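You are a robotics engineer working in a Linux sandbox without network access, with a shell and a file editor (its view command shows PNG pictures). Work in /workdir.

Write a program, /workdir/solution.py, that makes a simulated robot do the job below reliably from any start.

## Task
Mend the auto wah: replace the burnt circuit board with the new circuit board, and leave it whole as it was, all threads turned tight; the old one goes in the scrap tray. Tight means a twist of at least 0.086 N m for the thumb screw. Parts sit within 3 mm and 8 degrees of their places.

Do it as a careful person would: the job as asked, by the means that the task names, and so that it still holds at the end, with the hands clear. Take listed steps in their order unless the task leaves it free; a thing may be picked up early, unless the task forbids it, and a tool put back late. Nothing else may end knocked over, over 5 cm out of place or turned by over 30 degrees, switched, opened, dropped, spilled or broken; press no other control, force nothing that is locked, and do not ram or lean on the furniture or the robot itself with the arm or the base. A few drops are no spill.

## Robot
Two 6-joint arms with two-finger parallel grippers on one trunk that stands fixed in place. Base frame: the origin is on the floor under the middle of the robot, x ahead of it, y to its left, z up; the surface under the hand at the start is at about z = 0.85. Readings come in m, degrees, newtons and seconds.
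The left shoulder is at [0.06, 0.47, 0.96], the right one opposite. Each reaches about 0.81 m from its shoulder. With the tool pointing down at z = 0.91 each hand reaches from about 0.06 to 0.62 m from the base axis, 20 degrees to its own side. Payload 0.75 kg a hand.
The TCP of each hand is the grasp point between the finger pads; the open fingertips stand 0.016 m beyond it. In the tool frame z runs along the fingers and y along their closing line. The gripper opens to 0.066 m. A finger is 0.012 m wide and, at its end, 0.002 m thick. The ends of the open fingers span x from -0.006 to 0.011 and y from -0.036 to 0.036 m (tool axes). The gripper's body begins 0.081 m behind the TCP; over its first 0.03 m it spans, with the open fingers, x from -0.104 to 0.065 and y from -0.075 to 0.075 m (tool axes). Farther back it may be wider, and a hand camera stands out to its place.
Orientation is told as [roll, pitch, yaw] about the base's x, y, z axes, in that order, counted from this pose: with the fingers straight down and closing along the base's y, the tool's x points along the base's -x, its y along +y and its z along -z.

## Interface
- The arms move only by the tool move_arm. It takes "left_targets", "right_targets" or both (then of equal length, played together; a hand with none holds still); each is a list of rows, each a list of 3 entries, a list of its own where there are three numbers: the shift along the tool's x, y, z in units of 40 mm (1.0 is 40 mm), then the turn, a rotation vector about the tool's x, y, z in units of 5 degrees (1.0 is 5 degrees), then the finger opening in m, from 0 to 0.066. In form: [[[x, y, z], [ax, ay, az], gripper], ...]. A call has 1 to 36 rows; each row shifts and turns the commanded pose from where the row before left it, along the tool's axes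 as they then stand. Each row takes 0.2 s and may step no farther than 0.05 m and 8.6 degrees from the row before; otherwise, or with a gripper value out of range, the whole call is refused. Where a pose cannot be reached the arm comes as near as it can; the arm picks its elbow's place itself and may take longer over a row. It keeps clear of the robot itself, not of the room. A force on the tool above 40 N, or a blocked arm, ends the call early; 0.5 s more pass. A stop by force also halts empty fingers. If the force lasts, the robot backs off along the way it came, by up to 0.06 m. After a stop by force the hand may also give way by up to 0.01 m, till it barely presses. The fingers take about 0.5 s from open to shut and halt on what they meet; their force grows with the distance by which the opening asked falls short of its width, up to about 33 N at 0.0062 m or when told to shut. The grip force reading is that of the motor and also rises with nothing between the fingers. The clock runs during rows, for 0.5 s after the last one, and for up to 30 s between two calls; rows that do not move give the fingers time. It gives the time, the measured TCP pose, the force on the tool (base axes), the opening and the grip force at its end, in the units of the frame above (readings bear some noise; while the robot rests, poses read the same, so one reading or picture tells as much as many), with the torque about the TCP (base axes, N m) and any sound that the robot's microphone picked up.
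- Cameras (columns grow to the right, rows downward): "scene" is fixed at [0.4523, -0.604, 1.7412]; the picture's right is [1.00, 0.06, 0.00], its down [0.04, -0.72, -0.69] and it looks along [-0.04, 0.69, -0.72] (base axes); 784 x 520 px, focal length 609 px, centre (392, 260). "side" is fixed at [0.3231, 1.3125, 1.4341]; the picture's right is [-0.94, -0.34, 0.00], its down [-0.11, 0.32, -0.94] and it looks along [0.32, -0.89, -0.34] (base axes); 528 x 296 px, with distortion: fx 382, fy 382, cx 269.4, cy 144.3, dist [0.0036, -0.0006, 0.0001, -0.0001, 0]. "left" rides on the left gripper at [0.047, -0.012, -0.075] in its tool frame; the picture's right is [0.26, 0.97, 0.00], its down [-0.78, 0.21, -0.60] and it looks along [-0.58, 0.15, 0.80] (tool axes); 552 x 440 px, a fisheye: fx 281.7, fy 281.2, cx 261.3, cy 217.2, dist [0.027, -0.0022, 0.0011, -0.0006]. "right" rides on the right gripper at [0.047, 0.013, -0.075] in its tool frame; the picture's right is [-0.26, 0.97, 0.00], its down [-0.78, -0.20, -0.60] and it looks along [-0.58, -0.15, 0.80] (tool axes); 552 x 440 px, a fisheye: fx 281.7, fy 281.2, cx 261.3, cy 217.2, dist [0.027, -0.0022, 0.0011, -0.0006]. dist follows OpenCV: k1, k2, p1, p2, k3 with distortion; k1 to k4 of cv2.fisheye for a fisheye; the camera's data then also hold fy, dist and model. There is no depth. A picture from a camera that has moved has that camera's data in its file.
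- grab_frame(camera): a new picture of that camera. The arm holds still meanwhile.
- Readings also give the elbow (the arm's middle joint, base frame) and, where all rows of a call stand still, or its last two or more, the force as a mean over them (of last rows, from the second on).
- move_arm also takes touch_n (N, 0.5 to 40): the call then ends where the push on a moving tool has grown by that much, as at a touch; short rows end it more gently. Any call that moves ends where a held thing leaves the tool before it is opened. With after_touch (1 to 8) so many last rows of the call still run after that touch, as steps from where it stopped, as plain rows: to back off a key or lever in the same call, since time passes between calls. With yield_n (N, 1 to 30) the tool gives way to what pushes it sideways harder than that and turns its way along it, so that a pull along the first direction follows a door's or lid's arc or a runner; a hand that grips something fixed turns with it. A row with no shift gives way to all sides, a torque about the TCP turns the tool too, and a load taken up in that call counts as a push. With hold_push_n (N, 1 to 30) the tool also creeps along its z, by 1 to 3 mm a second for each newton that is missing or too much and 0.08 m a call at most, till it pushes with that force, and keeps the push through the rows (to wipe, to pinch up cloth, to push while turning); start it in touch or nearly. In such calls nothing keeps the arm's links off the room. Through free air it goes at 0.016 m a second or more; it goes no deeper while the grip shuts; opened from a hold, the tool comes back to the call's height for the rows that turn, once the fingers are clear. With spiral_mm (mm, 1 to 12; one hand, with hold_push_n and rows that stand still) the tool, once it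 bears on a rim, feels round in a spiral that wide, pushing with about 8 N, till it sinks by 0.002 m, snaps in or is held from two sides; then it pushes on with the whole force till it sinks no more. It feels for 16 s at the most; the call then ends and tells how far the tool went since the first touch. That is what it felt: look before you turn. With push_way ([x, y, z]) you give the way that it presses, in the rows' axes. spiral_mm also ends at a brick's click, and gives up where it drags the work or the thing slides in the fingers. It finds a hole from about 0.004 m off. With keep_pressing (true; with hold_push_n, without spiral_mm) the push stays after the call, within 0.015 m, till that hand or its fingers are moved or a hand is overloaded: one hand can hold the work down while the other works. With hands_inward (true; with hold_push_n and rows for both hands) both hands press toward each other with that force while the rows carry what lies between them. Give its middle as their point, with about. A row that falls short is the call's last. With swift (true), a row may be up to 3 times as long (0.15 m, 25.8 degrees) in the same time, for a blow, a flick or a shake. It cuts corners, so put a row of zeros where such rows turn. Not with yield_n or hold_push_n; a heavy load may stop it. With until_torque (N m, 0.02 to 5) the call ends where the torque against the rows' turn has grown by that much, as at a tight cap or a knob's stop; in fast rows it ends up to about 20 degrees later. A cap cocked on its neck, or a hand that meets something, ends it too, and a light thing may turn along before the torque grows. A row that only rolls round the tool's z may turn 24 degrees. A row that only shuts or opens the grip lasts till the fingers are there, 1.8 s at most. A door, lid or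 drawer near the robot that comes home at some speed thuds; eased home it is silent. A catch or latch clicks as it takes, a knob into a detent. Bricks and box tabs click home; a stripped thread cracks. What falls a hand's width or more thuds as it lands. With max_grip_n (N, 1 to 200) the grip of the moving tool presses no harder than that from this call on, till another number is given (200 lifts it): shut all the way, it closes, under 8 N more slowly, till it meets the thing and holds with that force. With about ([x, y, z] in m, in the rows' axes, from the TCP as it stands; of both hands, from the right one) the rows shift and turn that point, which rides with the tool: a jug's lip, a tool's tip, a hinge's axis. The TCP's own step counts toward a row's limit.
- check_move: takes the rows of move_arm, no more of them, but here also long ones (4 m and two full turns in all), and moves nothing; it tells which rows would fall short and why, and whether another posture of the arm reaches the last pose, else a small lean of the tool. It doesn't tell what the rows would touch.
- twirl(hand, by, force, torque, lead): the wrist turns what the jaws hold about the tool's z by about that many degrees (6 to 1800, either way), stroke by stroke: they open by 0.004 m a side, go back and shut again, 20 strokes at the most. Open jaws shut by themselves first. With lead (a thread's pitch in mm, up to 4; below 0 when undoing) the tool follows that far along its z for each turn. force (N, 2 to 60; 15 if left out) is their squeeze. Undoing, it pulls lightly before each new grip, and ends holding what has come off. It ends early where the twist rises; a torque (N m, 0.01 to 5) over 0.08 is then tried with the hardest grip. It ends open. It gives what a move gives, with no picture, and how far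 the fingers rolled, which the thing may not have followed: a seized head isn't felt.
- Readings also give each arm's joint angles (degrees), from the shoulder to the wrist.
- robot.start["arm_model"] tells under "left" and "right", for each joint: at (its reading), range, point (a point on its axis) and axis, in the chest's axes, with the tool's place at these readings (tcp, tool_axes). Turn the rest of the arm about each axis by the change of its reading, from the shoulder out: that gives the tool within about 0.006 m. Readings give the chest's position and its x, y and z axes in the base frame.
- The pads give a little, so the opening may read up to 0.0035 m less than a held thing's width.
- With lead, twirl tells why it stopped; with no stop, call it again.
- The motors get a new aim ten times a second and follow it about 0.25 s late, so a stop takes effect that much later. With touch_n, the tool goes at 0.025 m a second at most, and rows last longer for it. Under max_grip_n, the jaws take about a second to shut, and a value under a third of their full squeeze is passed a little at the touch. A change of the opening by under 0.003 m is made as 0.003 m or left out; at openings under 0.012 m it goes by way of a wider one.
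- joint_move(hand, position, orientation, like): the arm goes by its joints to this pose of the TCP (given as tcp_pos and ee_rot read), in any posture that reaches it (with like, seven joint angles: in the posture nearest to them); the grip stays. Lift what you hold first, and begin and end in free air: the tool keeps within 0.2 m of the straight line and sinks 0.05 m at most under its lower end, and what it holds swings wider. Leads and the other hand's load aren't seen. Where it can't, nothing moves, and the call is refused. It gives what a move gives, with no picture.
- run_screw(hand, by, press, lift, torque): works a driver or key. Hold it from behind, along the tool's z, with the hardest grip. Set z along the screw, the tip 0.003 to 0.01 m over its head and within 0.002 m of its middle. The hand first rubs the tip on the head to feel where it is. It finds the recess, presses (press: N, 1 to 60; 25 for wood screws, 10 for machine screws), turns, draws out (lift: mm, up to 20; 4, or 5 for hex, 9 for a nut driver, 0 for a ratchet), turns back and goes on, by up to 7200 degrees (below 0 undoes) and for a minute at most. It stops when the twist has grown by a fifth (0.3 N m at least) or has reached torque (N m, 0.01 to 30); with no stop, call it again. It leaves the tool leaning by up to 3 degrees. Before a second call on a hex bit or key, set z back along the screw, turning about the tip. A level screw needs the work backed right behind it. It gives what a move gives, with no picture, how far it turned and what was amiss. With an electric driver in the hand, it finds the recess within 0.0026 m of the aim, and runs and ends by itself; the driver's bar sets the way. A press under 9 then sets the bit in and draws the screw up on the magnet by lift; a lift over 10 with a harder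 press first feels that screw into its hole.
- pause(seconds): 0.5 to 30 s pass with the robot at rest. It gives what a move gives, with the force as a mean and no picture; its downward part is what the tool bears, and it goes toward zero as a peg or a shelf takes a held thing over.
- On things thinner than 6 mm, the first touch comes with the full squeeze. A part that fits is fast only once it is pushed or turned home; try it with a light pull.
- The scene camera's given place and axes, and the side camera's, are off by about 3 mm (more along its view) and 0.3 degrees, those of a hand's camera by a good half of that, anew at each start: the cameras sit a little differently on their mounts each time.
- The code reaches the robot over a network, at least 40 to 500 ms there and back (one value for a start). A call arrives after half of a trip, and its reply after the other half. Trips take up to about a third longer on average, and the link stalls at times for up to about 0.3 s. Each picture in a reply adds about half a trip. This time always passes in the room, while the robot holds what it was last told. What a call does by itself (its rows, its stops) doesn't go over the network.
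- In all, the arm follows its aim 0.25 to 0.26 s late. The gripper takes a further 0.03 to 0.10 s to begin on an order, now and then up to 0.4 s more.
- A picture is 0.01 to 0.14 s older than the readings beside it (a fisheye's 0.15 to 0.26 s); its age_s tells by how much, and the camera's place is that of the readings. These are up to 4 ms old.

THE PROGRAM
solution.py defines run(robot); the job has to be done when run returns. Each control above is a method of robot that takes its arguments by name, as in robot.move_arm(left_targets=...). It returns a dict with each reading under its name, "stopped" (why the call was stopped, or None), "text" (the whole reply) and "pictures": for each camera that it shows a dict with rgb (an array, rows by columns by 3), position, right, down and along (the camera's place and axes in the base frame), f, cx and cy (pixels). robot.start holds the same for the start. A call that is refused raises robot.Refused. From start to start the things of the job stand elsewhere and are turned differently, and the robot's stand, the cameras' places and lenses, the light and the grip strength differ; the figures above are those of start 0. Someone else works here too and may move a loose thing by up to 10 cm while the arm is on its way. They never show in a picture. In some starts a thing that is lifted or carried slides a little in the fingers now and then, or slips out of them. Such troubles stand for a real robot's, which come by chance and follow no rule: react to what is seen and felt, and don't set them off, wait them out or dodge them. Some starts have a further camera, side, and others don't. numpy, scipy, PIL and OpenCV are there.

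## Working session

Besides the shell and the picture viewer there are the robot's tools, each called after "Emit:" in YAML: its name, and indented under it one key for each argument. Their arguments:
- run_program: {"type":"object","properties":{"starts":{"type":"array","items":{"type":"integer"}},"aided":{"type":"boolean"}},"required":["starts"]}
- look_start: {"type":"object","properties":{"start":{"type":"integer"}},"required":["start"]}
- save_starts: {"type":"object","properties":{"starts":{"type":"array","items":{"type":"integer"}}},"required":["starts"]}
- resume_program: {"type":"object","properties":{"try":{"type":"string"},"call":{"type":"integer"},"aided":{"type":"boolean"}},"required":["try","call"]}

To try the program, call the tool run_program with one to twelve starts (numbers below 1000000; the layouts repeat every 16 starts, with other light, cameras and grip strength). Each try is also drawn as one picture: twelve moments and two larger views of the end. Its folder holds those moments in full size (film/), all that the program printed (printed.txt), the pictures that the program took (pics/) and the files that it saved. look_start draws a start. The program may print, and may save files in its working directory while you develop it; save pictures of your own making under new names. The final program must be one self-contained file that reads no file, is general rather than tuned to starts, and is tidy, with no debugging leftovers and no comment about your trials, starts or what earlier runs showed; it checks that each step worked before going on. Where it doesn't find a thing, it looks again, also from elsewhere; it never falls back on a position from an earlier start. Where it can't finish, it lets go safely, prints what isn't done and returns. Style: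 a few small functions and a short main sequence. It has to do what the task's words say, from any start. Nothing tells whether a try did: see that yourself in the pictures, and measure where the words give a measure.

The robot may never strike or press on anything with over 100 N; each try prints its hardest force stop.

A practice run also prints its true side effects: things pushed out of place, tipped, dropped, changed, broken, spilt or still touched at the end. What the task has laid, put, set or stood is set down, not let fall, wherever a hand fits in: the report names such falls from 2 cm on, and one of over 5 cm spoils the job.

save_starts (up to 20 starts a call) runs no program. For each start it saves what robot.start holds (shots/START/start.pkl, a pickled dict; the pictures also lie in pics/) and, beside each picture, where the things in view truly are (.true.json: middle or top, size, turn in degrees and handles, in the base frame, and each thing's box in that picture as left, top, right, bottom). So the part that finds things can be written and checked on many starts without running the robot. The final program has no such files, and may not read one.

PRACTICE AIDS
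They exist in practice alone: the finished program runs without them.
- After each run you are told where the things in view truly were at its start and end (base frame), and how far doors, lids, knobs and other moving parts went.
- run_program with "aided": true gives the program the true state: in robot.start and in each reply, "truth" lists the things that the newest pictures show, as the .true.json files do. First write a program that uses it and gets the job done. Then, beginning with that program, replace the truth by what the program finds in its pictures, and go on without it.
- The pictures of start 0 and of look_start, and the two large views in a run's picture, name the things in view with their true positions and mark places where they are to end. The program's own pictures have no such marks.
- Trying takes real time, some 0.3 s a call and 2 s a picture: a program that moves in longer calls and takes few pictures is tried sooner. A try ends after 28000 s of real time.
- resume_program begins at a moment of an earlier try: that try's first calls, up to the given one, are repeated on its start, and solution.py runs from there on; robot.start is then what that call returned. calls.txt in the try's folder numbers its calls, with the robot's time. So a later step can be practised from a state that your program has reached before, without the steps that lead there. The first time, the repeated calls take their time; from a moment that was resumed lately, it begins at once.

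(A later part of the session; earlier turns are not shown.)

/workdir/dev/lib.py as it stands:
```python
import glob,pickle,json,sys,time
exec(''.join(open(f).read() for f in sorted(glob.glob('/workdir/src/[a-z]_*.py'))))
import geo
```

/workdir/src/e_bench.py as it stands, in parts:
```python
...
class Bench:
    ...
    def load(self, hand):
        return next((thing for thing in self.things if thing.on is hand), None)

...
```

```bash
cd /workdir && grep -n "STEP\|TROUBLE\|PLAN" runs/019_start6/log.txt | cut -c1-200; ls runs/019_start6 | head -20; ls runs/019_start6/film
```

```text
8:=== STEP undo the first screw #11 t=23
25:=== STEP undo the second screw #63 t=128
48:=== STEP take off the back plate #123 t=247
49:   PLAN back plate left yaw 0 lean 12 to None [0.3583 0.1428 0.853 ] 0 cost 2.30
75:=== STEP take out the battery #154 t=297
76:   PLAN battery right yaw 0 lean 0 to None [ 0.3433 -0.1722  0.85  ] 0 cost 0.48
102:=== STEP take out the burnt board #185 t=344
103:   PLAN burnt board right yaw 90 lean 4 to scrap tray [0.    0.    0.004] 0 cost 0.09
145:=== STEP fit the new board #231 t=419
146:   PLAN new board right yaw 90 lean 12 to case [ 0.     0.    -0.024] 0 cost 0.85
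196:=== STEP put the burnt board in the scrap tray #284 t=510
197:=== STEP put the battery back #284 t=510
198:   PLAN battery right yaw 0 lean 0 to new board [ 0.     -0.016   0.0016] 0 cost 0.00
251:=== STEP put the back plate on #341 t=590
252:   PLAN back plate left yaw 0 lean 12 to case [0. 0. 0.] 0 cost 1.97
303:=== STEP tighten the first screw #396 t=671
336:=== STEP tighten the second screw #442 t=757
345:!!! TROUBLE the grip on a thumb screw failed #457 t=784
360:!!! TROUBLE the grip on a thumb screw failed #473 t=811
377:!!! TROUBLE the grip on a thumb screw failed #491 t=839
394:!!! TROUBLE the grip on a thumb screw failed #509 t=868
409:!!! TROUBLE the grip on a thumb screw failed #525 t=895
425:!!! TROUBLE the grip on a thumb screw failed #542 t=923
440:!!! TROUBLE the grip on a thumb screw failed #558 t=950
456:!!! TROUBLE the grip on a thumb screw failed #575 t=977
calls.txt
ckpt0011.pkl
ckpt0063.pkl
ckpt0123.pkl
ckpt0154.pkl
ckpt0185.pkl
ckpt0231.pkl
ckpt0284.pkl
ckpt0341.pkl
ckpt0396.pkl
ckpt0442.pkl
ckpt0458.pkl
ckpt0474.pkl
ckpt0492.pkl
ckpt0510.pkl
ckpt0526.pkl
ckpt0543.pkl
ckpt0559.pkl
ckpt0576.pkl
film
00_0s.png
01_36s.png
02_96s.png
03_160s.png
04_258s.png
05_384s.png
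06_510s.png
07_591s.png
08_672s.png
09_784s.png
10_923s.png
11_991s.png
```

View /workdir/runs/019_start6/film.png

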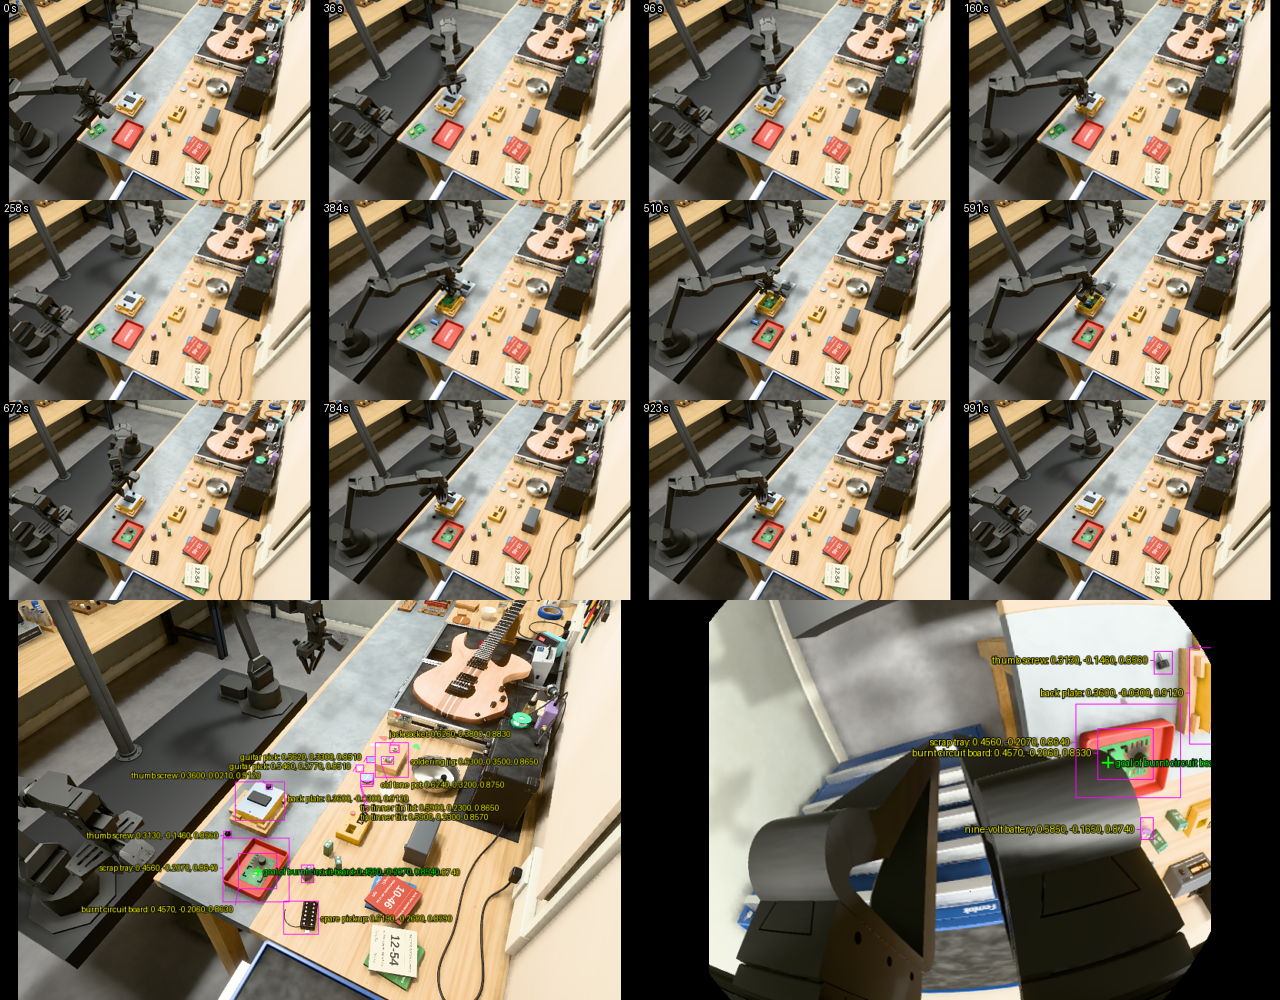

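```bash
cd /workdir && sed -n '48,75p;251,336p' runs/019_start6/log.txt | cut -c1-260; cat dev/show.py dev/multi.py dev/rep.py
```

```text
=== STEP take off the back plate #123 t=247
   PLAN back plate left yaw 0 lean 12 to None [0.3583 0.1428 0.853 ] 0 cost 2.30
   miss [-0.1  0.6  2.2  0.2 -0.3  0. ] bias [ 0.7  0.8  3.  -0.  -0.1 -0.1] 
   miss [-0.6 -0.7  0.1  0.   0.   0. ] bias [ 0.5  0.5  3.1 -0.  -0.1 -0.1] 
   LOOK 24 #129 left [ 1.2  1.6 -0.8  2.3 -0.7 -0.3] plate 0.98 [0.0, 0.0, 0.0] [0.0, 0.0, 0.0]
   miss [-0.   0.4 -0.3 -0.   0.1  0. ] bias [ 1.2 -0.8  3.  -0.  -0.   0.3] 
   miss [ 0.4 -0.4  6.4 -0.7 -0.2  0.2] bias [ 1.3 -0.9  7.5 -0.4 -0.1  0.3] 
   LOOK 25 #133 left [ 1.   1.7 -0.4  2.1 -0.6 -0.5] plate 0.89 [0.0, 0.0, 0.0] [0.0, 0.0, 0.0]
   miss [ 0.3  0.3  0.6  0.2 -0.   0.1] bias [ 1.4 -0.8  7.6 -0.4 -0.1  0.3] 
   miss [ 1.3 -0.6 -1.5  0.2 -0.1  0.2] bias [ 1.9 -1.   7.1 -0.3 -0.1  0.4] 
   LOOK 26 #137 left [ 1.4  1.8 -0.6  2.  -0.5 -0.5] plate 0.86 [0.0, 0.0, 0.0] [0.0, 0.0, 0.0]
   miss [ 0.1  0.3 -5.9  0.4 -0.  -0. ] bias [ 1.9 -1.   2.7 -0.2 -0.1  0.4] 
   miss [ 0.7 -0.6  0.4  0.1 -0.2  0.1] bias [ 2.1 -1.2  2.8 -0.2 -0.1  0.4] 
   miss [-0.3 -0.1  0.6  0.  -0.   0.1] bias [ 2.1 -1.2  3.  -0.2 -0.1  0.4] 
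#141 gripped left t=277.4 tool [ 0.3497 -0.0322  0.9295] [-2.1, -11.6, 1.0] F [1.1, -2.0, 0.8] T [-0.07, -0.04, -0.03] gap 0.0353 33.1 
   miss [-0.9  0.8 -3.4  0.4  0.2 -0.1] bias [ 1.8 -1.   1.2 -0.  -0.   0.4] 
   miss [ 0.1  0.3  2.1 -0.1 -0.1 -0. ] bias [ 1.8 -0.9  2.1 -0.1 -0.1  0.4] 
   SHOT 27 #146 left
   load plate 0.95 [4.3, 0.1, -23.1] [0.3, 12.2, 0.3] [0.95]
   miss [-0.5 -0.2  0.2  0.1  0.   0.1] bias [ 1.7 -1.   2.1 -0.  -0.   0.4] 
   miss [-0.5  0.3 -3.4 -0.1 -0.2  0.3] bias [ 1.7 -1.   2.1 -0.  -0.   0.4] touch
#148 down left t=290.1 tool [0.3498 0.1425 0.8741] [-2.1, -11.5, 0.4] F [-1.6, 0.1, 9.4] T [0.41, 0.38, 0.13] gap 0.0353 33.2 
   miss [-1.   0.4  0.8 -0.3 -0.3  0. ] bias [ 1.2 -0.8  2.4 -0.2 -0.2  0.4] 
   miss [-0.6  0.3 -0.9 -0.  -0.2 -0.1] bias [ 1.  -0.7  2.1 -0.2 -0.2  0.4] 
   LOOK 28 #153 left [ 1.5  1.9  0.1  1.8 -0.2 -0.3] plate 0.99 [359.0, 141.5, 853.0] [0.0, 0.0, -0.0]
   TRUE back plate [0.36, 0.143, 0.857] -91.0 0 [0.85, 0.864]
   TRUE wah pedal case [0.36, -0.031, 0.883] -90.0 0 [0.858, 0.908]
=== STEP take out the battery #154 t=297
=== STEP put the back plate on #341 t=590
   PLAN back plate left yaw 0 lean 12 to case [0. 0. 0.] 0 cost 1.97
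   miss [-0.5 -0.7 -1.6  0.  -0.  -0.1] bias [ 1.6  1.3  4.7  0.3  0.2 -0.2] 
   LOOK 64 #346 left [ 1.1  1.7 -0.5  2.  -0.9 -0.3] case 0.80 [358.3, -32.2, 908.0] [0.0, 0.0, 0.2]
   miss [ 2.1 -0.6 -1.   0.3  0.  -0. ] bias [ 0.5  0.1  2.  -0.  -0.2  0.4] 
   LOOK 65 #349 left [ 1.1  1.6 -0.1  2.1 -0.8 -0.5] case 0.83 [358.3, -32.2, 908.0] [0.0, 0.0, 0.2]
   miss [-0.1  0.4  3.2 -0.1 -0.  -0. ] bias [ 0.5  0.2  3.6 -0.1 -0.2  0.4] 
   miss [-0.2  0.5 -2.   0.2  0.1 -0.1] bias [ 0.5  0.3  2.8 -0.  -0.2  0.4] 
   LOOK 66 #354 left [ 1.2  1.7  0.1  2.  -0.5 -0.4] plate 0.99 [358.6, 141.2, 853.0] [0.0, 0.0, -0.5]
   miss [-2.3 -1.  -0.8 -0.1  0.2 -0.1] bias [-0.7 -0.1  2.5 -0.  -0.1  0.3] 
   miss [ 0.6 -1.6 -1.7  0.1 -0.3 -0. ] bias [-0.5 -0.8  1.9 -0.1 -0.1  0.3] 
   LOOK 67 #358 left [ 1.1  1.3 -0.1  2.  -0.3 -0.7] plate 1.00 [358.6, 141.2, 853.0] [0.0, 0.0, -0.5]
   miss [ 0.5 -0.6 -1.4 -0.   0.1  0.2] bias [-0.4 -1.   1.4 -0.1 -0.1  0.4] 
   miss [ 0.8 -0.3  0.  -0.1 -0.1  0.3] bias [-0.1 -1.   1.4 -0.1 -0.2  0.5] 
   LOOK 68 #362 left [ 1.1  1.1 -0.1  1.9 -0.1 -0.7] plate 0.99 [358.6, 141.2, 853.0] [0.0, 0.0, -0.5]
#363 gripped left t=624.5 tool [0.3477 0.1406 0.8746] [-2.0, -11.7, 0.3] F [5.1, -6.5, 0.3] T [0.32, -0.02, -0.01] gap 0.0353 33.4 
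   miss [ 1.1 -0.8  2.5 -0.2 -0.3  0.1] bias [ 0.3 -1.3  2.5 -0.2 -0.3  0.6] 
   miss [-0.9  0.6  1.3 -0.1  0.  -0.1] bias [-0.1 -1.1  3.  -0.2 -0.3  0.5] 
   miss [-0.4  0.9  1.5  0.   0.  -0.2] bias [-0.2 -0.8  3.6 -0.2 -0.3  0.4] 
   SHOT 69 #369 left
   load plate 0.80 [5.5, 0.1, -23.6] [0.0, 12.1, 0.1] [0.8]
   miss [ 0.1 -2.2  8.5 -0.8 -0.4 -0.2] bias [-0.2 -0.8  3.6 -0.2 -0.3  0.4] touch
   lowered to [-0.1  2.2 -8.5  0.8  0.4  0.2]
   miss [ 0.  -2.1  8.  -0.7 -0.4 -0.2] bias [-0.2 -1.7  8.1 -0.7 -0.4  0.4] 
   miss [ 0.7  1.2 -1.   0.3 -0.5  0.2] bias [ 0.  -1.2  7.7 -0.6 -0.5  0.4] 
   SHOT 70 #374 left
   load plate 0.64 [5.0, -0.0, -23.2] [0.0, 11.4, 0.1] [0.64, 0.65, 0.41, 0.54, 0.29, 0.5, 0.2, 0.38]
   miss [-0.4  0.3 -5.5  0.2  0.8 -0.1] bias [-0.1 -1.2  3.9 -0.4 -0.3  0.4] 
   miss [-0.3  0.5 -1.8  0.   0.7  0.2] bias [-0.1 -1.1  3.2 -0.3 -0.3  0.5] 
   miss [ 0.4 -0.8  1.5 -0.3  0.5 -0. ] bias [-0.  -1.3  3.7 -0.3 -0.3  0.5] 
   miss [ 0.2 -0.3  0.7 -0.3  0.5 -0.1] bias [ 0.1 -1.4  3.9 -0.3 -0.3  0.4] 
   miss [ 0.8 -1.2  2.  -0.6  0.3  0.1] bias [ 0.1 -1.4  3.9 -0.3 -0.3  0.4] touch
   lowered to [-0.8  1.2 -2.   0.6 -0.3 -0.1]
   SHOT 71 #381 left
   load plate 0.68 [5.4, 0.0, -23.5] [-0.1, 12.3, 0.1] [0.62, 0.62, 0.68, 0.62, 0.32, 0.49, 0.2, 0.3]
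   miss [ 0.6 -0.4  5.6 -0.2 -0.4 -0. ] bias [ 0.2 -1.5  7.9 -0.4 -0.3  0.4] 
   miss [-0.4 -0.5  0.3 -0.1 -0.1 -0.1] bias [ 0.1 -1.6  8.  -0.5 -0.3  0.4] 
   miss [ 1.1  0.4 -0.4  0.2 -0.4  0.2] bias [ 0.5 -1.5  7.9 -0.5 -0.4  0.4] 
   miss [ 0.1 -0.3 -0.3  0.1 -0.2 -0.2] bias [ 0.5 -1.6  7.8 -0.5 -0.4  0.4] 
   miss [ 0.4 -0.2 -4.2  0.3  0.2 -0.1] bias [ 0.5 -1.6  7.8 -0.5 -0.4  0.4] touch
   pressed to [-0.4  0.2  0.2 -0.3 -0.2  0.1]
   SHOT 72 #389 left
   load plate 0.84 [5.5, 0.1, -23.5] [0.5, 12.3, 0.2] [0.84]
   rubbed to [ 0.2  0.2  0.3  0.1 -0.2  0.2]
   TRUE back plate [0.36, -0.03, 0.912] -90.0 0 [0.905, 0.919]
   TRUE wah pedal case [0.359, -0.03, 0.883] -90.0 0 [0.858, 0.908]
#390 down left t=663.8 tool [ 0.348  -0.032   0.9301] [-2.5, -11.7, 1.3] F [4.1, -6.9, 3.9] T [0.36, 0.14, 0.07] gap 0.0353 32.9 
   miss [ -0.7   1.2 -10.3   0.8   0.4   0.2] bias [ 0.3 -1.3  3.3 -0.  -0.2  0.4] 
   miss [ 0.1 -0.4 -0.5  0.   0.   0. ] bias [ 0.3 -1.4  3.2 -0.  -0.2  0.4] 
   LOOK 73 #395 left [ 1.2  1.7 -0.6  2.1 -0.8 -0.5] plate 0.91 [-0.2, -0.0, 1.0] [-1.2, 0.7, -0.4]
   TRUE back plate [0.359, -0.03, 0.912] -90.0 0 [0.905, 0.919]
   TRUE wah pedal case [0.359, -0.03, 0.883] -90.0 0 [0.858, 0.908]
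=== STEP tighten the first screw #396 t=671
   LOOK 74 #399 left [ 0.8  1.1 -0.5  2.1 -0.4 -0.8] plate 0.97 [0.0, 0.0, 0.0] [0.0, 0.0, 0.0] | screw 0.09 [0.0, 51.0, 7.3] [0.0, 0.0, 0.0]
   miss [-0.8 -0.9  3.4 -0.5 -0.4 -0.1] bias [-0.  -1.7  5.  -0.3 -0.4  0.4] 
   LOOK 75 #402 left [ 0.9  1.1 -0.4  2.  -0.3 -0.9] plate 0.98 [0.0, 0.0, 0.0] [0.0, 0.0, 0.0] | screw 0.12 [0.0, 51.0, 7.3] [0.0, 0.0, 0.0]
   miss [ 0.2  1.5 -4.4  0.9 -0.1  0. ] bias [ 0.1 -1.1  2.3  0.1 -0.2  0.4] 
   LOOK 76 #406 left [ 1.5  1.3 -0.4  2.1 -0.5 -1.1] plate 0.98 [0.0, 0.0, 0.0] [0.0, 0.0, 0.0] | screw 0.09 [0.0, 51.0, 7.3] [0.0, 0.0, 0.0]
   miss [-4.8 -1.6 -1.1  0.6  0.1 -0.7] bias [-2.9 -1.9  1.9  0.1  0.1  0. ] 
   miss [-4.4 -3.1  1.7 -0.1  0.1 -0.3] bias [-5.9 -3.7  2.5  0.   0.1 -0.1] 
   miss [-3.7 -2.7  0.2 -0.2 -0.1 -0.6] bias [-8.6 -5.2  2.6 -0.1  0.1 -0.4] 
   miss [ 4.9  1.8  2.7 -0.2 -0.3  0.6] bias [-5.6 -4.3  3.8 -0.1  0.  -0.1] 
   miss [ 4.   0.8 -0.8 -0.4 -0.1  0.4] bias [-2.7 -4.   3.6 -0.2 -0.  -0. ] 
   miss [ 3.2  1.7  0.2 -0.2 -0.1  0.4] bias [-0.6 -3.1  3.6 -0.3 -0.   0.1] 
   miss [ 0.7  1.3 -0.8  0.1  0.   0.1] bias [-0.3 -2.6  3.4 -0.2 -0.   0.2] 
   miss [-0.2  0.4 -0.7 -0.2  0.2  0.1] bias [-0.4 -2.5  3.1 -0.2  0.   0.2] 
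   LOOK 77 #416 left [ 1.3  1.7 -0.2  2.1 -0.6 -0.8] plate 0.99 [0.0, 0.0, 0.0] [0.0, 0.0, 0.0] | screw 0.78 [0.0, 51.0, 6.7] [0.0, 0.0, 0.0]
   miss [-0.1  0.  -1.5  0.   0.   0. ] bias [-0.4 -2.5  3.1 -0.2  0.   0.2] touch
#419 turned 3.7 left t=704.6 tool [0.3585 0.0189 0.9335] [1.5, 0.8, 138.9] F [-3.2, 4.8, 2.1] T [0.05, -0.17, 0.05] gap 0.0146 33.1 
   LOOK 78 #422 left [ 0.7  1.7  0.1  2.  -0.8 -0.6] plate 0.98 [0.0, 0.0, 0.0] [0.0, 0.0, 0.0] | screw 0.94 [0.0, 51.0, 6.1] [0.0, 0.0, 0.0]
   miss [ 0.2 -0.1  0.1 -0.2 -0.2 -0. ] bias [-0.4 -2.5  3.1 -0.2  0.   0.2] touch
#425 turned 3.1 left t=721.4 tool [0.3598 0.0185 0.9346] [1.8, 0.6, 139.1] F [1.5, -4.1, 6.7] T [0.22, -0.06, 0.05] gap 0.0143 32.7 
   miss [ 1.2  0.6  4.  -0.1 -0.6 -0.2] bias [ 0.  -2.3  5.5 -0.2 -0.2  0.1] 
   LOOK 79 #429 left [-0.   1.3 -0.1  2.  -0.8 -0.4] plate 0.95 [0.0, 0.0, 0.0] [0.0, 0.0, 0.0] | screw 1.00 [0.0, 51.0, 5.5] [0.0, 0.0, 0.0]
   miss [-0.3  0.7 -0.6 -0.3  0.   0.5] bias [-0.1 -2.   5.3 -0.3 -0.3  0.3] 
   miss [ 0.   0.  -1.3  0.   0.   0. ] bias [-0.1 -2.   5.3 -0.3 -0.3  0.3] touch
#433 turned 2.5 left t=740.1 tool [0.359  0.0179 0.9323] [1.7, 0.6, 139.2] F [6.1, -8.7, 9.8] T [0.43, -0.01, -0.02] gap 0.0146 33.3 
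   LOOK 80 #436 left [-0.   1.5 -0.2  1.9 -0.8 -0.3] plate 0.99 [0.0, 0.0, 0.0] [0.0, 0.0, 0.0] | screw 1.00 [0.0, 51.0, 4.8] [0.0, 0.0, 0.0]
   miss [ 0.6 -0.1  3.  -0.1 -0.   0.2] bias [ 0.1 -2.   6.8 -0.3 -0.3  0.4] 
   miss [ 0.  -0.  -1.4 -0.1 -0.  -0. ] bias [ 0.1 -2.   6.8 -0.3 -0.3  0.4] touch
#440 send left t=755.7 tool [0.3574 0.0183 0.9286] [0.3, -2.0, -123.0] F [5.3, -7.7, 2.3] T [0.15, -0.1, -0.09] gap 0.0143 32.9 stopped in row 26 (left hand): the torque grew by the amount asked; the commanded pose is now the measured one
#440 turned 1.8 left t=755.7 tool [0.3574 0.0183 0.9286] [0.3, -2.0, -123.0] F [5.3, -7.7, 2.3] T [0.15, -0.1, -0.09] gap 0.0143 32.9 stopped in row 26 (left hand): the torque grew by the amount asked; the commanded pose is now the measured one
   TRUE thumb screw [0.36, 0.021, 0.912] -62.0 0 [0.901, 0.922]
   TRUE thumb screw [0.313, -0.146, 0.856] 81.0 63 [0.841, 0.871]
   TRUE wah pedal case [0.36, -0.03, 0.883] -90.0 0 [0.858, 0.908]
=== STEP tighten the second screw #442 t=757
# show.py run idx,idx,.. [scale] [cols] [crop]
import sys,pickle,glob,cv2,numpy as np
from PIL import Image, ImageDraw
d=glob.glob('/workdir/runs/%s*'%sys.argv[1])[0]
idx=[]
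for x in sys.argv[2].split(','):
    a=x.split('-');idx+=list(range(int(a[0]),int(a[-1])+1))
sc=float(sys.argv[3]) if len(sys.argv)>3 else 1
cols=int(sys.argv[4]) if len(sys.argv)>4 else 3
crop=tuple(int(x) for x in sys.argv[5].split(',')) if len(sys.argv)>5 and sys.argv[5]!='-' else None
ims=[]
for i in idx:
    s=pickle.load(open(f'{d}/shot{i:03d}.pkl','rb'))
    im=Image.fromarray(cv2.imdecode(s['pic']['rgb'],1))
    if crop: im=im.crop(crop)
    im=im.resize((int(im.width*sc),int(im.height*sc)),Image.BICUBIC);D=ImageDraw.Draw(im)
    if len(sys.argv)<7:
      for uv,ok,c in s.get('fit',[]):
        for p,o,k in zip((uv+.5-(crop[:2] if crop else 0))*sc,ok,c):
            D.ellipse([p[0]-1,p[1]-1,p[0]+1,p[1]+1],fill=(0,255,0) if o and k else (255,0,0) if o else (255,0,255))
    D.text((3,3),f"{i} {s['cam']} {s['tag']}",fill=(255,0,255))
    ims.append(im)
w=max(i.width for i in ims);h=max(i.height for i in ims)
cols=min(cols,len(ims))
W=Image.new('RGB',(w*cols,h*((len(ims)+cols-1)//cols)))
for k,im in enumerate(ims): W.paste(im,((k%cols)*w,(k//cols)*h))
W.save('/workdir/dev/c.png')
# multi.py scale cols crop run:idx ...
import sys,subprocess
from PIL import Image
ims=[]
for a in sys.argv[4:]:
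    r,i,*x=a.split(':')
    subprocess.run(['python3','/workdir/dev/show.py',r,i,sys.argv[1],'1',sys.argv[3],*x]);ims.append(Image.open('/workdir/dev/c.png').copy())
w=max(i.width for i in ims);h=max(i.height for i in ims);cols=min(int(sys.argv[2]),len(ims))
W=Image.new('RGB',(w*cols,h*((len(ims)+cols-1)//cols)))
for k,im in enumerate(ims): W.paste(im,((k%cols)*w,(k//cols)*h))
W.save('/workdir/dev/c.png')
exec(open('/workdir/dev/lib.py').read())
DBG['quiet']=True
from PIL import Image, ImageDraw
class FakeRobot:
    def __init__(s,run): s.start=pickle.load(open(f'/workdir/runs/{run}/start.pkl','rb'))
_B={}
def get_bench(run):
    if run not in _B: _B[run]=FakeRobot(run)
    r=_B[run]
    if not hasattr(r,'hands'): r.hands=Bench(r).hands
    global Hand
    H=Hand; it=iter(r.hands); Hand=lambda *a: next(it)
    try: b=Bench(r)
    finally: Hand=H
    return b
def load(run,i):
    b=get_bench(run); s=pickle.load(open(f'/workdir/runs/{run}/shot{i:03d}.pkl','rb'))
    _restore(b,s['state']); h=b.hands[s['cam']=='right']
    p=Picture({**s['pic'],'rgb':cv2.imdecode(s['pic']['rgb'],1)}); p.hidden=finger_mask(p,h.mount,h.gap)
    return b,h,p,{b.things[k]:v for k,v in s['spreads']},s
def nshots(run): return len(glob.glob(f'/workdir/runs/{run}/shot*.pkl'))
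def draw(p,sc=1,crop=None,text='',extra=()):
    im=Image.fromarray(p.data['rgb'])
    if crop: im=im.crop(crop)
    im=im.resize((int(im.width*sc),int(im.height*sc)),Image.BICUBIC);D=ImageDraw.Draw(im)
    o0=np.array(crop[:2] if crop else (0,0))
    for uv,ok,c in getattr(p,'fit',[]):
        for q,o,k in zip((uv+.5-o0)*sc,ok,c): D.ellipse([q[0]-1,q[1]-1,q[0]+1,q[1]+1],fill=(0,255,0) if o and k else (255,0,0) if o else (255,0,255))
    for q in extra:
        q=(q+.5-o0)*sc; D.ellipse([q[0]-1,q[1]-1,q[0]+1,q[1]+1],fill=(0,255,255))
    D.text((3,3),text,fill=(255,0,255)); return im
def sheet(ims,cols=3,name='/workdir/dev/c.png'):
    w=max(i.width for i in ims);h=max(i.height for i in ims);cols=min(cols,len(ims))
    W=Image.new('RGB',(w*cols,h*((len(ims)+cols-1)//cols)))
    for k,im in enumerate(ims): W.paste(im,((k%cols)*w,(k//cols)*h))
    W.save(name)
```

```bash
cd /workdir && python3 dev/show.py 019_start6 27-28,66,68-74,77-78 0.8 3 - nofit
```

```text
(no output)
```

View /workdir/dev/c.png

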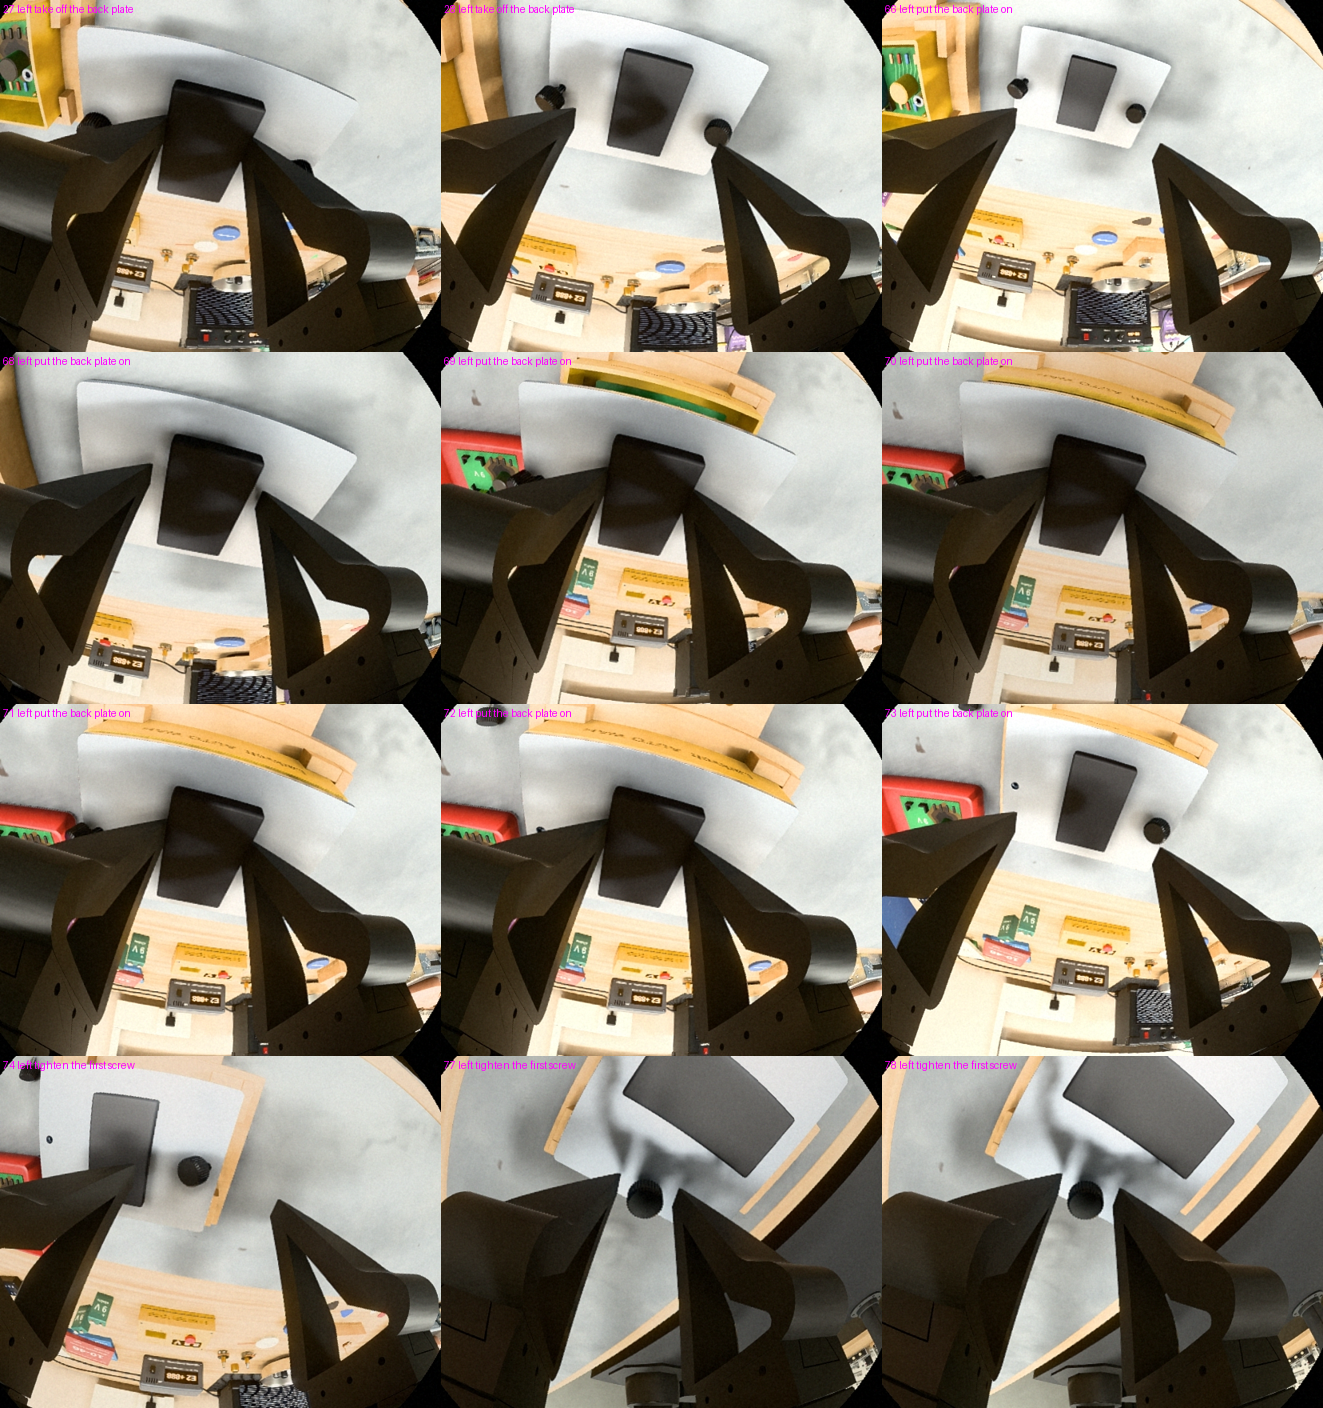

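```bash
cd /workdir && cat > dev/screwtruth.py <<'E'
import sys,pickle,glob,numpy as np
for run in sys.argv[1:]:
    print(run); last=None
    for f in sorted(glob.glob(f'/workdir/runs/{run}/shot*.pkl')):
        s=pickle.load(open(f,'rb'))
        if 'plate' not in s['tag'] and 'tighten the first' not in s['tag']: continue
        T=s['truth'] or []
        p=[t for t in T if t['name']=='back plate']
        sc=[t for t in T if 'thumb' in t['name']]
        line=' | '.join('%s t%d %s'%(t['centre'],t['tilt'],t['foot_top_z']) for t in p+sc)
        if line!=last: print('  ',f[-7:-4],s['tag'][:8],line)
        last=line
E
python3 dev/screwtruth.py 019_start6 019_start5 019_start10 019_start3 019_start9 019_start11 | cut -c1-190 | grep -v "tighten" 
```

```text
019_start6
   024 take off [0.36, -0.031, 0.912] t0 [0.905, 0.919] | [0.36, 0.02, 0.914] t0 [0.903, 0.925] | [0.36, -0.082, 0.914] t0 [0.903, 0.925]
   027 take off [0.363, 0.144, 0.947] t1 [0.938, 0.955] | [0.363, 0.195, 0.945] t1 [0.934, 0.956] | [0.362, 0.093, 0.943] t1 [0.932, 0.954]
   028 take off [0.36, 0.143, 0.857] t0 [0.85, 0.864] | [0.361, 0.191, 0.86] t26 [0.846, 0.874] | [0.361, 0.089, 0.86] t27 [0.846, 0.874]
   068 put the  [0.36, 0.143, 0.857] t0 [0.85, 0.864] | [0.361, 0.19, 0.86] t29 [0.845, 0.874] | [0.361, 0.089, 0.86] t30 [0.846, 0.874]
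   069 put the  [0.359, -0.031, 0.956] t1 [0.948, 0.964] | [0.359, 0.017, 0.958] t29 [0.944, 0.973] | [0.359, -0.085, 0.959] t30 [0.945, 0.972]
   070 put the  [0.359, -0.032, 0.926] t1 [0.918, 0.934] | [0.359, 0.016, 0.928] t30 [0.914, 0.943] | [0.359, -0.086, 0.928] t30 [0.915, 0.942]
   071 put the  [0.359, -0.029, 0.915] t1 [0.908, 0.923] | [0.359, 0.018, 0.919] t31 [0.904, 0.933] | [0.36, -0.084, 0.918] t31 [0.904, 0.931]
   072 put the  [0.36, -0.03, 0.912] t0 [0.905, 0.919] | [0.36, 0.016, 0.916] t33 [0.903, 0.93] | [0.313, -0.146, 0.856] t63 [0.841, 0.871]
   073 put the  [0.359, -0.03, 0.912] t0 [0.905, 0.919] | [0.36, 0.017, 0.916] t33 [0.903, 0.93] | [0.313, -0.146, 0.856] t63 [0.841, 0.871]
019_start5
   024 take off [0.41, 0.02, 0.912] t0 [0.905, 0.919] | [0.41, 0.071, 0.914] t0 [0.903, 0.925] | [0.41, -0.032, 0.914] t0 [0.903, 0.925]
   027 take off [0.408, 0.195, 0.95] t1 [0.942, 0.958] | [0.409, 0.245, 0.948] t1 [0.937, 0.959] | [0.409, 0.143, 0.947] t1 [0.936, 0.958]
   028 take off [0.409, 0.195, 0.857] t0 [0.85, 0.864] | [0.407, 0.248, 0.86] t28 [0.845, 0.875] | [0.407, 0.146, 0.86] t28 [0.845, 0.875]
   119 put the  [0.409, 0.195, 0.857] t0 [0.85, 0.864] | [0.407, 0.248, 0.86] t27 [0.845, 0.875] | [0.407, 0.146, 0.86] t30 [0.845, 0.875]
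   120 put the  [0.409, 0.019, 0.957] t1 [0.949, 0.965] | [0.407, 0.072, 0.959] t31 [0.944, 0.974] | [0.406, -0.03, 0.96] t31 [0.946, 0.975]
   121 put the  [0.411, 0.02, 0.926] t1 [0.919, 0.934] | [0.408, 0.073, 0.929] t31 [0.914, 0.944] | [0.409, -0.029, 0.929] t31 [0.914, 0.944]
   122 put the  [0.411, 0.02, 0.918] t0 [0.91, 0.926] | [0.408, 0.073, 0.92] t30 [0.906, 0.935] | [0.409, -0.029, 0.921] t30 [0.906, 0.936]
   123 put the  [0.41, 0.019, 0.912] t0 [0.905, 0.919] | [0.407, 0.075, 0.916] t51 [0.901, 0.93] | [0.406, -0.028, 0.916] t48 [0.901, 0.93]
   124 put the  [0.41, 0.019, 0.912] t0 [0.905, 0.919] | [0.407, 0.075, 0.916] t50 [0.901, 0.93] | [0.406, -0.028, 0.916] t48 [0.901, 0.93]
019_start10
   024 take off [0.41, 0.02, 0.912] t0 [0.905, 0.919] | [0.409, 0.07, 0.914] t0 [0.903, 0.925] | [0.41, -0.031, 0.914] t0 [0.903, 0.925]
   027 take off [0.408, 0.194, 0.947] t0 [0.94, 0.954] | [0.408, 0.244, 0.945] t0 [0.934, 0.956] | [0.409, 0.143, 0.945] t0 [0.934, 0.956]
   028 take off [0.409, 0.194, 0.857] t0 [0.85, 0.864] | [0.408, 0.249, 0.86] t28 [0.845, 0.875] | [0.41, 0.146, 0.86] t27 [0.846, 0.874]
   107 put the  [0.411, 0.02, 0.959] t1 [0.951, 0.967] | [0.412, 0.074, 0.961] t31 [0.946, 0.976] | [0.411, -0.028, 0.962] t31 [0.947, 0.977]
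   108 put the  [0.411, 0.02, 0.93] t0 [0.922, 0.937] | [0.411, 0.075, 0.932] t31 [0.917, 0.947] | [0.411, -0.027, 0.933] t30 [0.918, 0.948]
   109 put the  [0.411, 0.02, 0.921] t0 [0.914, 0.928] | [0.411, 0.074, 0.924] t30 [0.909, 0.938] | [0.411, -0.028, 0.924] t30 [0.909, 0.939]
   110 put the  [0.411, 0.019, 0.912] t0 [0.905, 0.919] | [0.411, 0.076, 0.916] t47 [0.9, 0.931] | [0.411, -0.026, 0.916] t47 [0.9, 0.931]
   111 put the  [0.411, 0.019, 0.912] t0 [0.905, 0.919] | [0.411, 0.076, 0.916] t48 [0.9, 0.931] | [0.411, -0.026, 0.916] t48 [0.9, 0.931]
019_start3
   024 take off [0.36, 0.071, 0.912] t0 [0.905, 0.919] | [0.36, 0.122, 0.914] t0 [0.903, 0.925] | [0.36, 0.02, 0.914] t0 [0.903, 0.925]
   027 take off [0.358, 0.244, 0.957] t1 [0.948, 0.965] | [0.359, 0.295, 0.955] t1 [0.944, 0.966] | [0.359, 0.193, 0.954] t1 [0.943, 0.965]
   028 take off [0.358, 0.247, 0.857] t0 [0.85, 0.864] | [0.357, 0.3, 0.86] t27 [0.845, 0.875] | [0.354, 0.197, 0.86] t27 [0.845, 0.875]
019_start9
   024 take off [0.36, 0.169, 0.912] t0 [0.905, 0.919] | [0.36, 0.22, 0.914] t0 [0.903, 0.925] | [0.36, 0.119, 0.914] t0 [0.903, 0.925]
   027 take off [0.365, 0.339, 0.953] t2 [0.944, 0.962] | [0.365, 0.39, 0.95] t2 [0.939, 0.961] | [0.365, 0.288, 0.952] t2 [0.941, 0.963]
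   028 take off [0.365, 0.344, 0.857] t0 [0.85, 0.864] | [0.364, 0.394, 0.861] t0 [0.85, 0.872] | [0.367, 0.292, 0.861] t0 [0.85, 0.872]
   111 put the  [0.36, 0.173, 0.956] t1 [0.948, 0.964] | [0.362, 0.224, 0.953] t1 [0.942, 0.964] | [0.36, 0.122, 0.954] t1 [0.943, 0.965]
   112 put the  [0.36, 0.171, 0.925] t0 [0.917, 0.932] | [0.361, 0.222, 0.922] t0 [0.911, 0.933] | [0.361, 0.119, 0.923] t0 [0.912, 0.934]
   113 put the  [0.359, 0.171, 0.916] t0 [0.908, 0.923] | [0.359, 0.222, 0.914] t0 [0.903, 0.925] | [0.359, 0.12, 0.914] t0 [0.903, 0.925]
   114 put the  [0.36, 0.17, 0.912] t0 [0.905, 0.919] | [0.36, 0.221, 0.914] t0 [0.903, 0.925] | [0.36, 0.119, 0.914] t0 [0.903, 0.925]
019_start11
   051 take off [0.411, 0.17, 0.912] t0 [0.905, 0.919] | [0.411, 0.221, 0.914] t0 [0.903, 0.925] | [0.411, 0.12, 0.914] t0 [0.903, 0.925]
   054 take off [0.41, 0.345, 0.954] t1 [0.946, 0.962] | [0.411, 0.396, 0.951] t1 [0.94, 0.962] | [0.41, 0.294, 0.952] t1 [0.941, 0.963]
   055 take off [0.409, 0.344, 0.857] t0 [0.85, 0.864] | [0.407, 0.397, 0.86] t28 [0.845, 0.875] | [0.408, 0.296, 0.86] t27 [0.845, 0.875]
   128 put the  [0.408, 0.17, 0.956] t1 [0.948, 0.964] | [0.406, 0.223, 0.959] t31 [0.944, 0.974] | [0.407, 0.122, 0.959] t31 [0.945, 0.974]
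   129 put the  [0.41, 0.171, 0.926] t1 [0.918, 0.934] | [0.408, 0.224, 0.928] t30 [0.914, 0.943] | [0.41, 0.123, 0.929] t30 [0.914, 0.943]
   130 put the  [0.408, 0.171, 0.92] t1 [0.912, 0.927] | [0.406, 0.224, 0.922] t31 [0.907, 0.937] | [0.408, 0.123, 0.923] t30 [0.908, 0.937]
   131 put the  [0.411, 0.17, 0.912] t0 [0.905, 0.919] | [0.408, 0.224, 0.916] t39 [0.901, 0.931] | [0.41, 0.124, 0.916] t39 [0.901, 0.931]
   132 put the  [0.411, 0.17, 0.912] t0 [0.905, 0.919] | [0.408, 0.224, 0.916] t37 [0.901, 0.931] | [0.41, 0.124, 0.916] t37 [0.901, 0.931]
```

View /workdir/start0/pics/000_left.png

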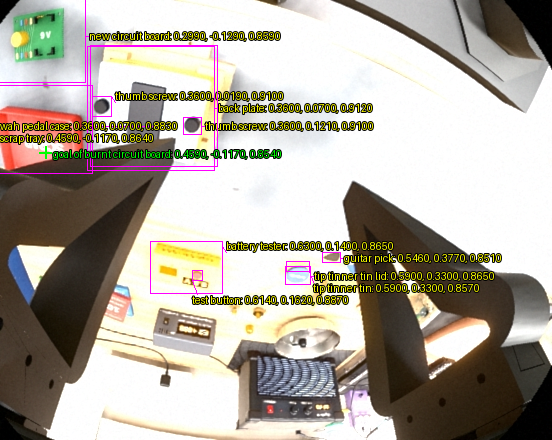

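```bash
cd /workdir && python3 dev/multi.py 1.2 2 - 019_start6:1:n 019_start6:2:n 019_start9:1:n 019_start6:64:n; python3 - <<'E'
import json,glob
d=json.load(open(glob.glob('/workdir/shots/6/pics/*scene*.true.json')[0]))
for t in d if isinstance(d,list) else d['things']: print({k:v for k,v in t.items() if k!='box'})
E
```

```text
{'name': 'new circuit board', 'centre': [0.285, -0.26, 0.859], 'size': [0.09, 0.066, 0.018], 'yaw': 69.0, 'tilt': 0, 'foot_top_z': [0.85, 0.868]}
{'name': 'back plate', 'centre': [0.36, -0.03, 0.912], 'size': [0.119, 0.094, 0.014], 'yaw': -90.0, 'tilt': 0, 'foot_top_z': [0.905, 0.919]}
{'name': 'thumb screw', 'centre': [0.36, 0.021, 0.91], 'size': [0.016, 0.016, 0.022], 'yaw': -90.0, 'tilt': 0, 'foot_top_z': [0.899, 0.92]}
{'name': 'thumb screw', 'centre': [0.36, -0.081, 0.91], 'size': [0.016, 0.016, 0.022], 'yaw': -90.0, 'tilt': 0, 'foot_top_z': [0.899, 0.92]}
{'name': 'wah scrap', 'top': [0.455, -0.208, 0.854], 'size': [0.144, 0.109], 'yaw': -90.0}
{'name': 'wah pedal case', 'centre': [0.36, -0.03, 0.883], 'size': [0.119, 0.094, 0.05], 'yaw': -90.0, 'tilt': 0, 'foot_top_z': [0.858, 0.908]}
{'name': 'scrap tray', 'centre': [0.455, -0.208, 0.864], 'size': [0.15, 0.115, 0.028], 'yaw': -90.0, 'tilt': 0, 'foot_top_z': [0.85, 0.878]}
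{'name': 'nine-volt battery', 'centre': [0.585, -0.165, 0.874], 'size': [0.026, 0.017, 0.048], 'yaw': -117.0, 'tilt': 0, 'foot_top_z': [0.85, 0.898]}
{'name': 'spare pickup', 'centre': [0.619, -0.268, 0.859], 'size': [0.084, 0.083, 0.019], 'yaw': -70.0, 'tilt': 1, 'foot_top_z': [0.849, 0.869]}
{'name': 'test button', 'centre': [0.614, 0.062, 0.887], 'handles': [[0.614, 0.062, 0.89]], 'moves': 'slides', 'axis': [0.0, 0.0, -1.0], 'now': -0.0, 'shut_open': [0.0, 0.004]}
{'name': 'nine-volt battery', 'centre': [0.6, -0.07, 0.874], 'size': [0.026, 0.017, 0.048], 'yaw': -98.0, 'tilt': 0, 'foot_top_z': [0.85, 0.898]}
{'name': 'nine-volt battery', 'centre': [0.645, -0.105, 0.874], 'size': [0.026, 0.017, 0.048], 'yaw': -56.0, 'tilt': 0, 'foot_top_z': [0.85, 0.898]}
{'name': 'guitar pick', 'centre': [0.546, 0.277, 0.851], 'size': [0.025, 0.032, 0.002], 'yaw': 21.0, 'tilt': 0, 'foot_top_z': [0.85, 0.851]}
{'name': 'tip tinner tin lid', 'centre': [0.59, 0.23, 0.865], 'size': [0.044, 0.043, 0.006], 'yaw': -90.0, 'tilt': 0, 'foot_top_z': [0.862, 0.868]}
{'name': 'battery tester', 'centre': [0.63, 0.04, 0.865], 'size': [0.11, 0.07, 0.03], 'yaw': -90.0, 'tilt': 0, 'foot_top_z': [0.85, 0.88]}
{'name': 'tip tinner tin', 'centre': [0.59, 0.23, 0.857], 'size': [0.04, 0.039, 0.014], 'yaw': -90.0, 'tilt': 0, 'foot_top_z': [0.85, 0.864]}
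```

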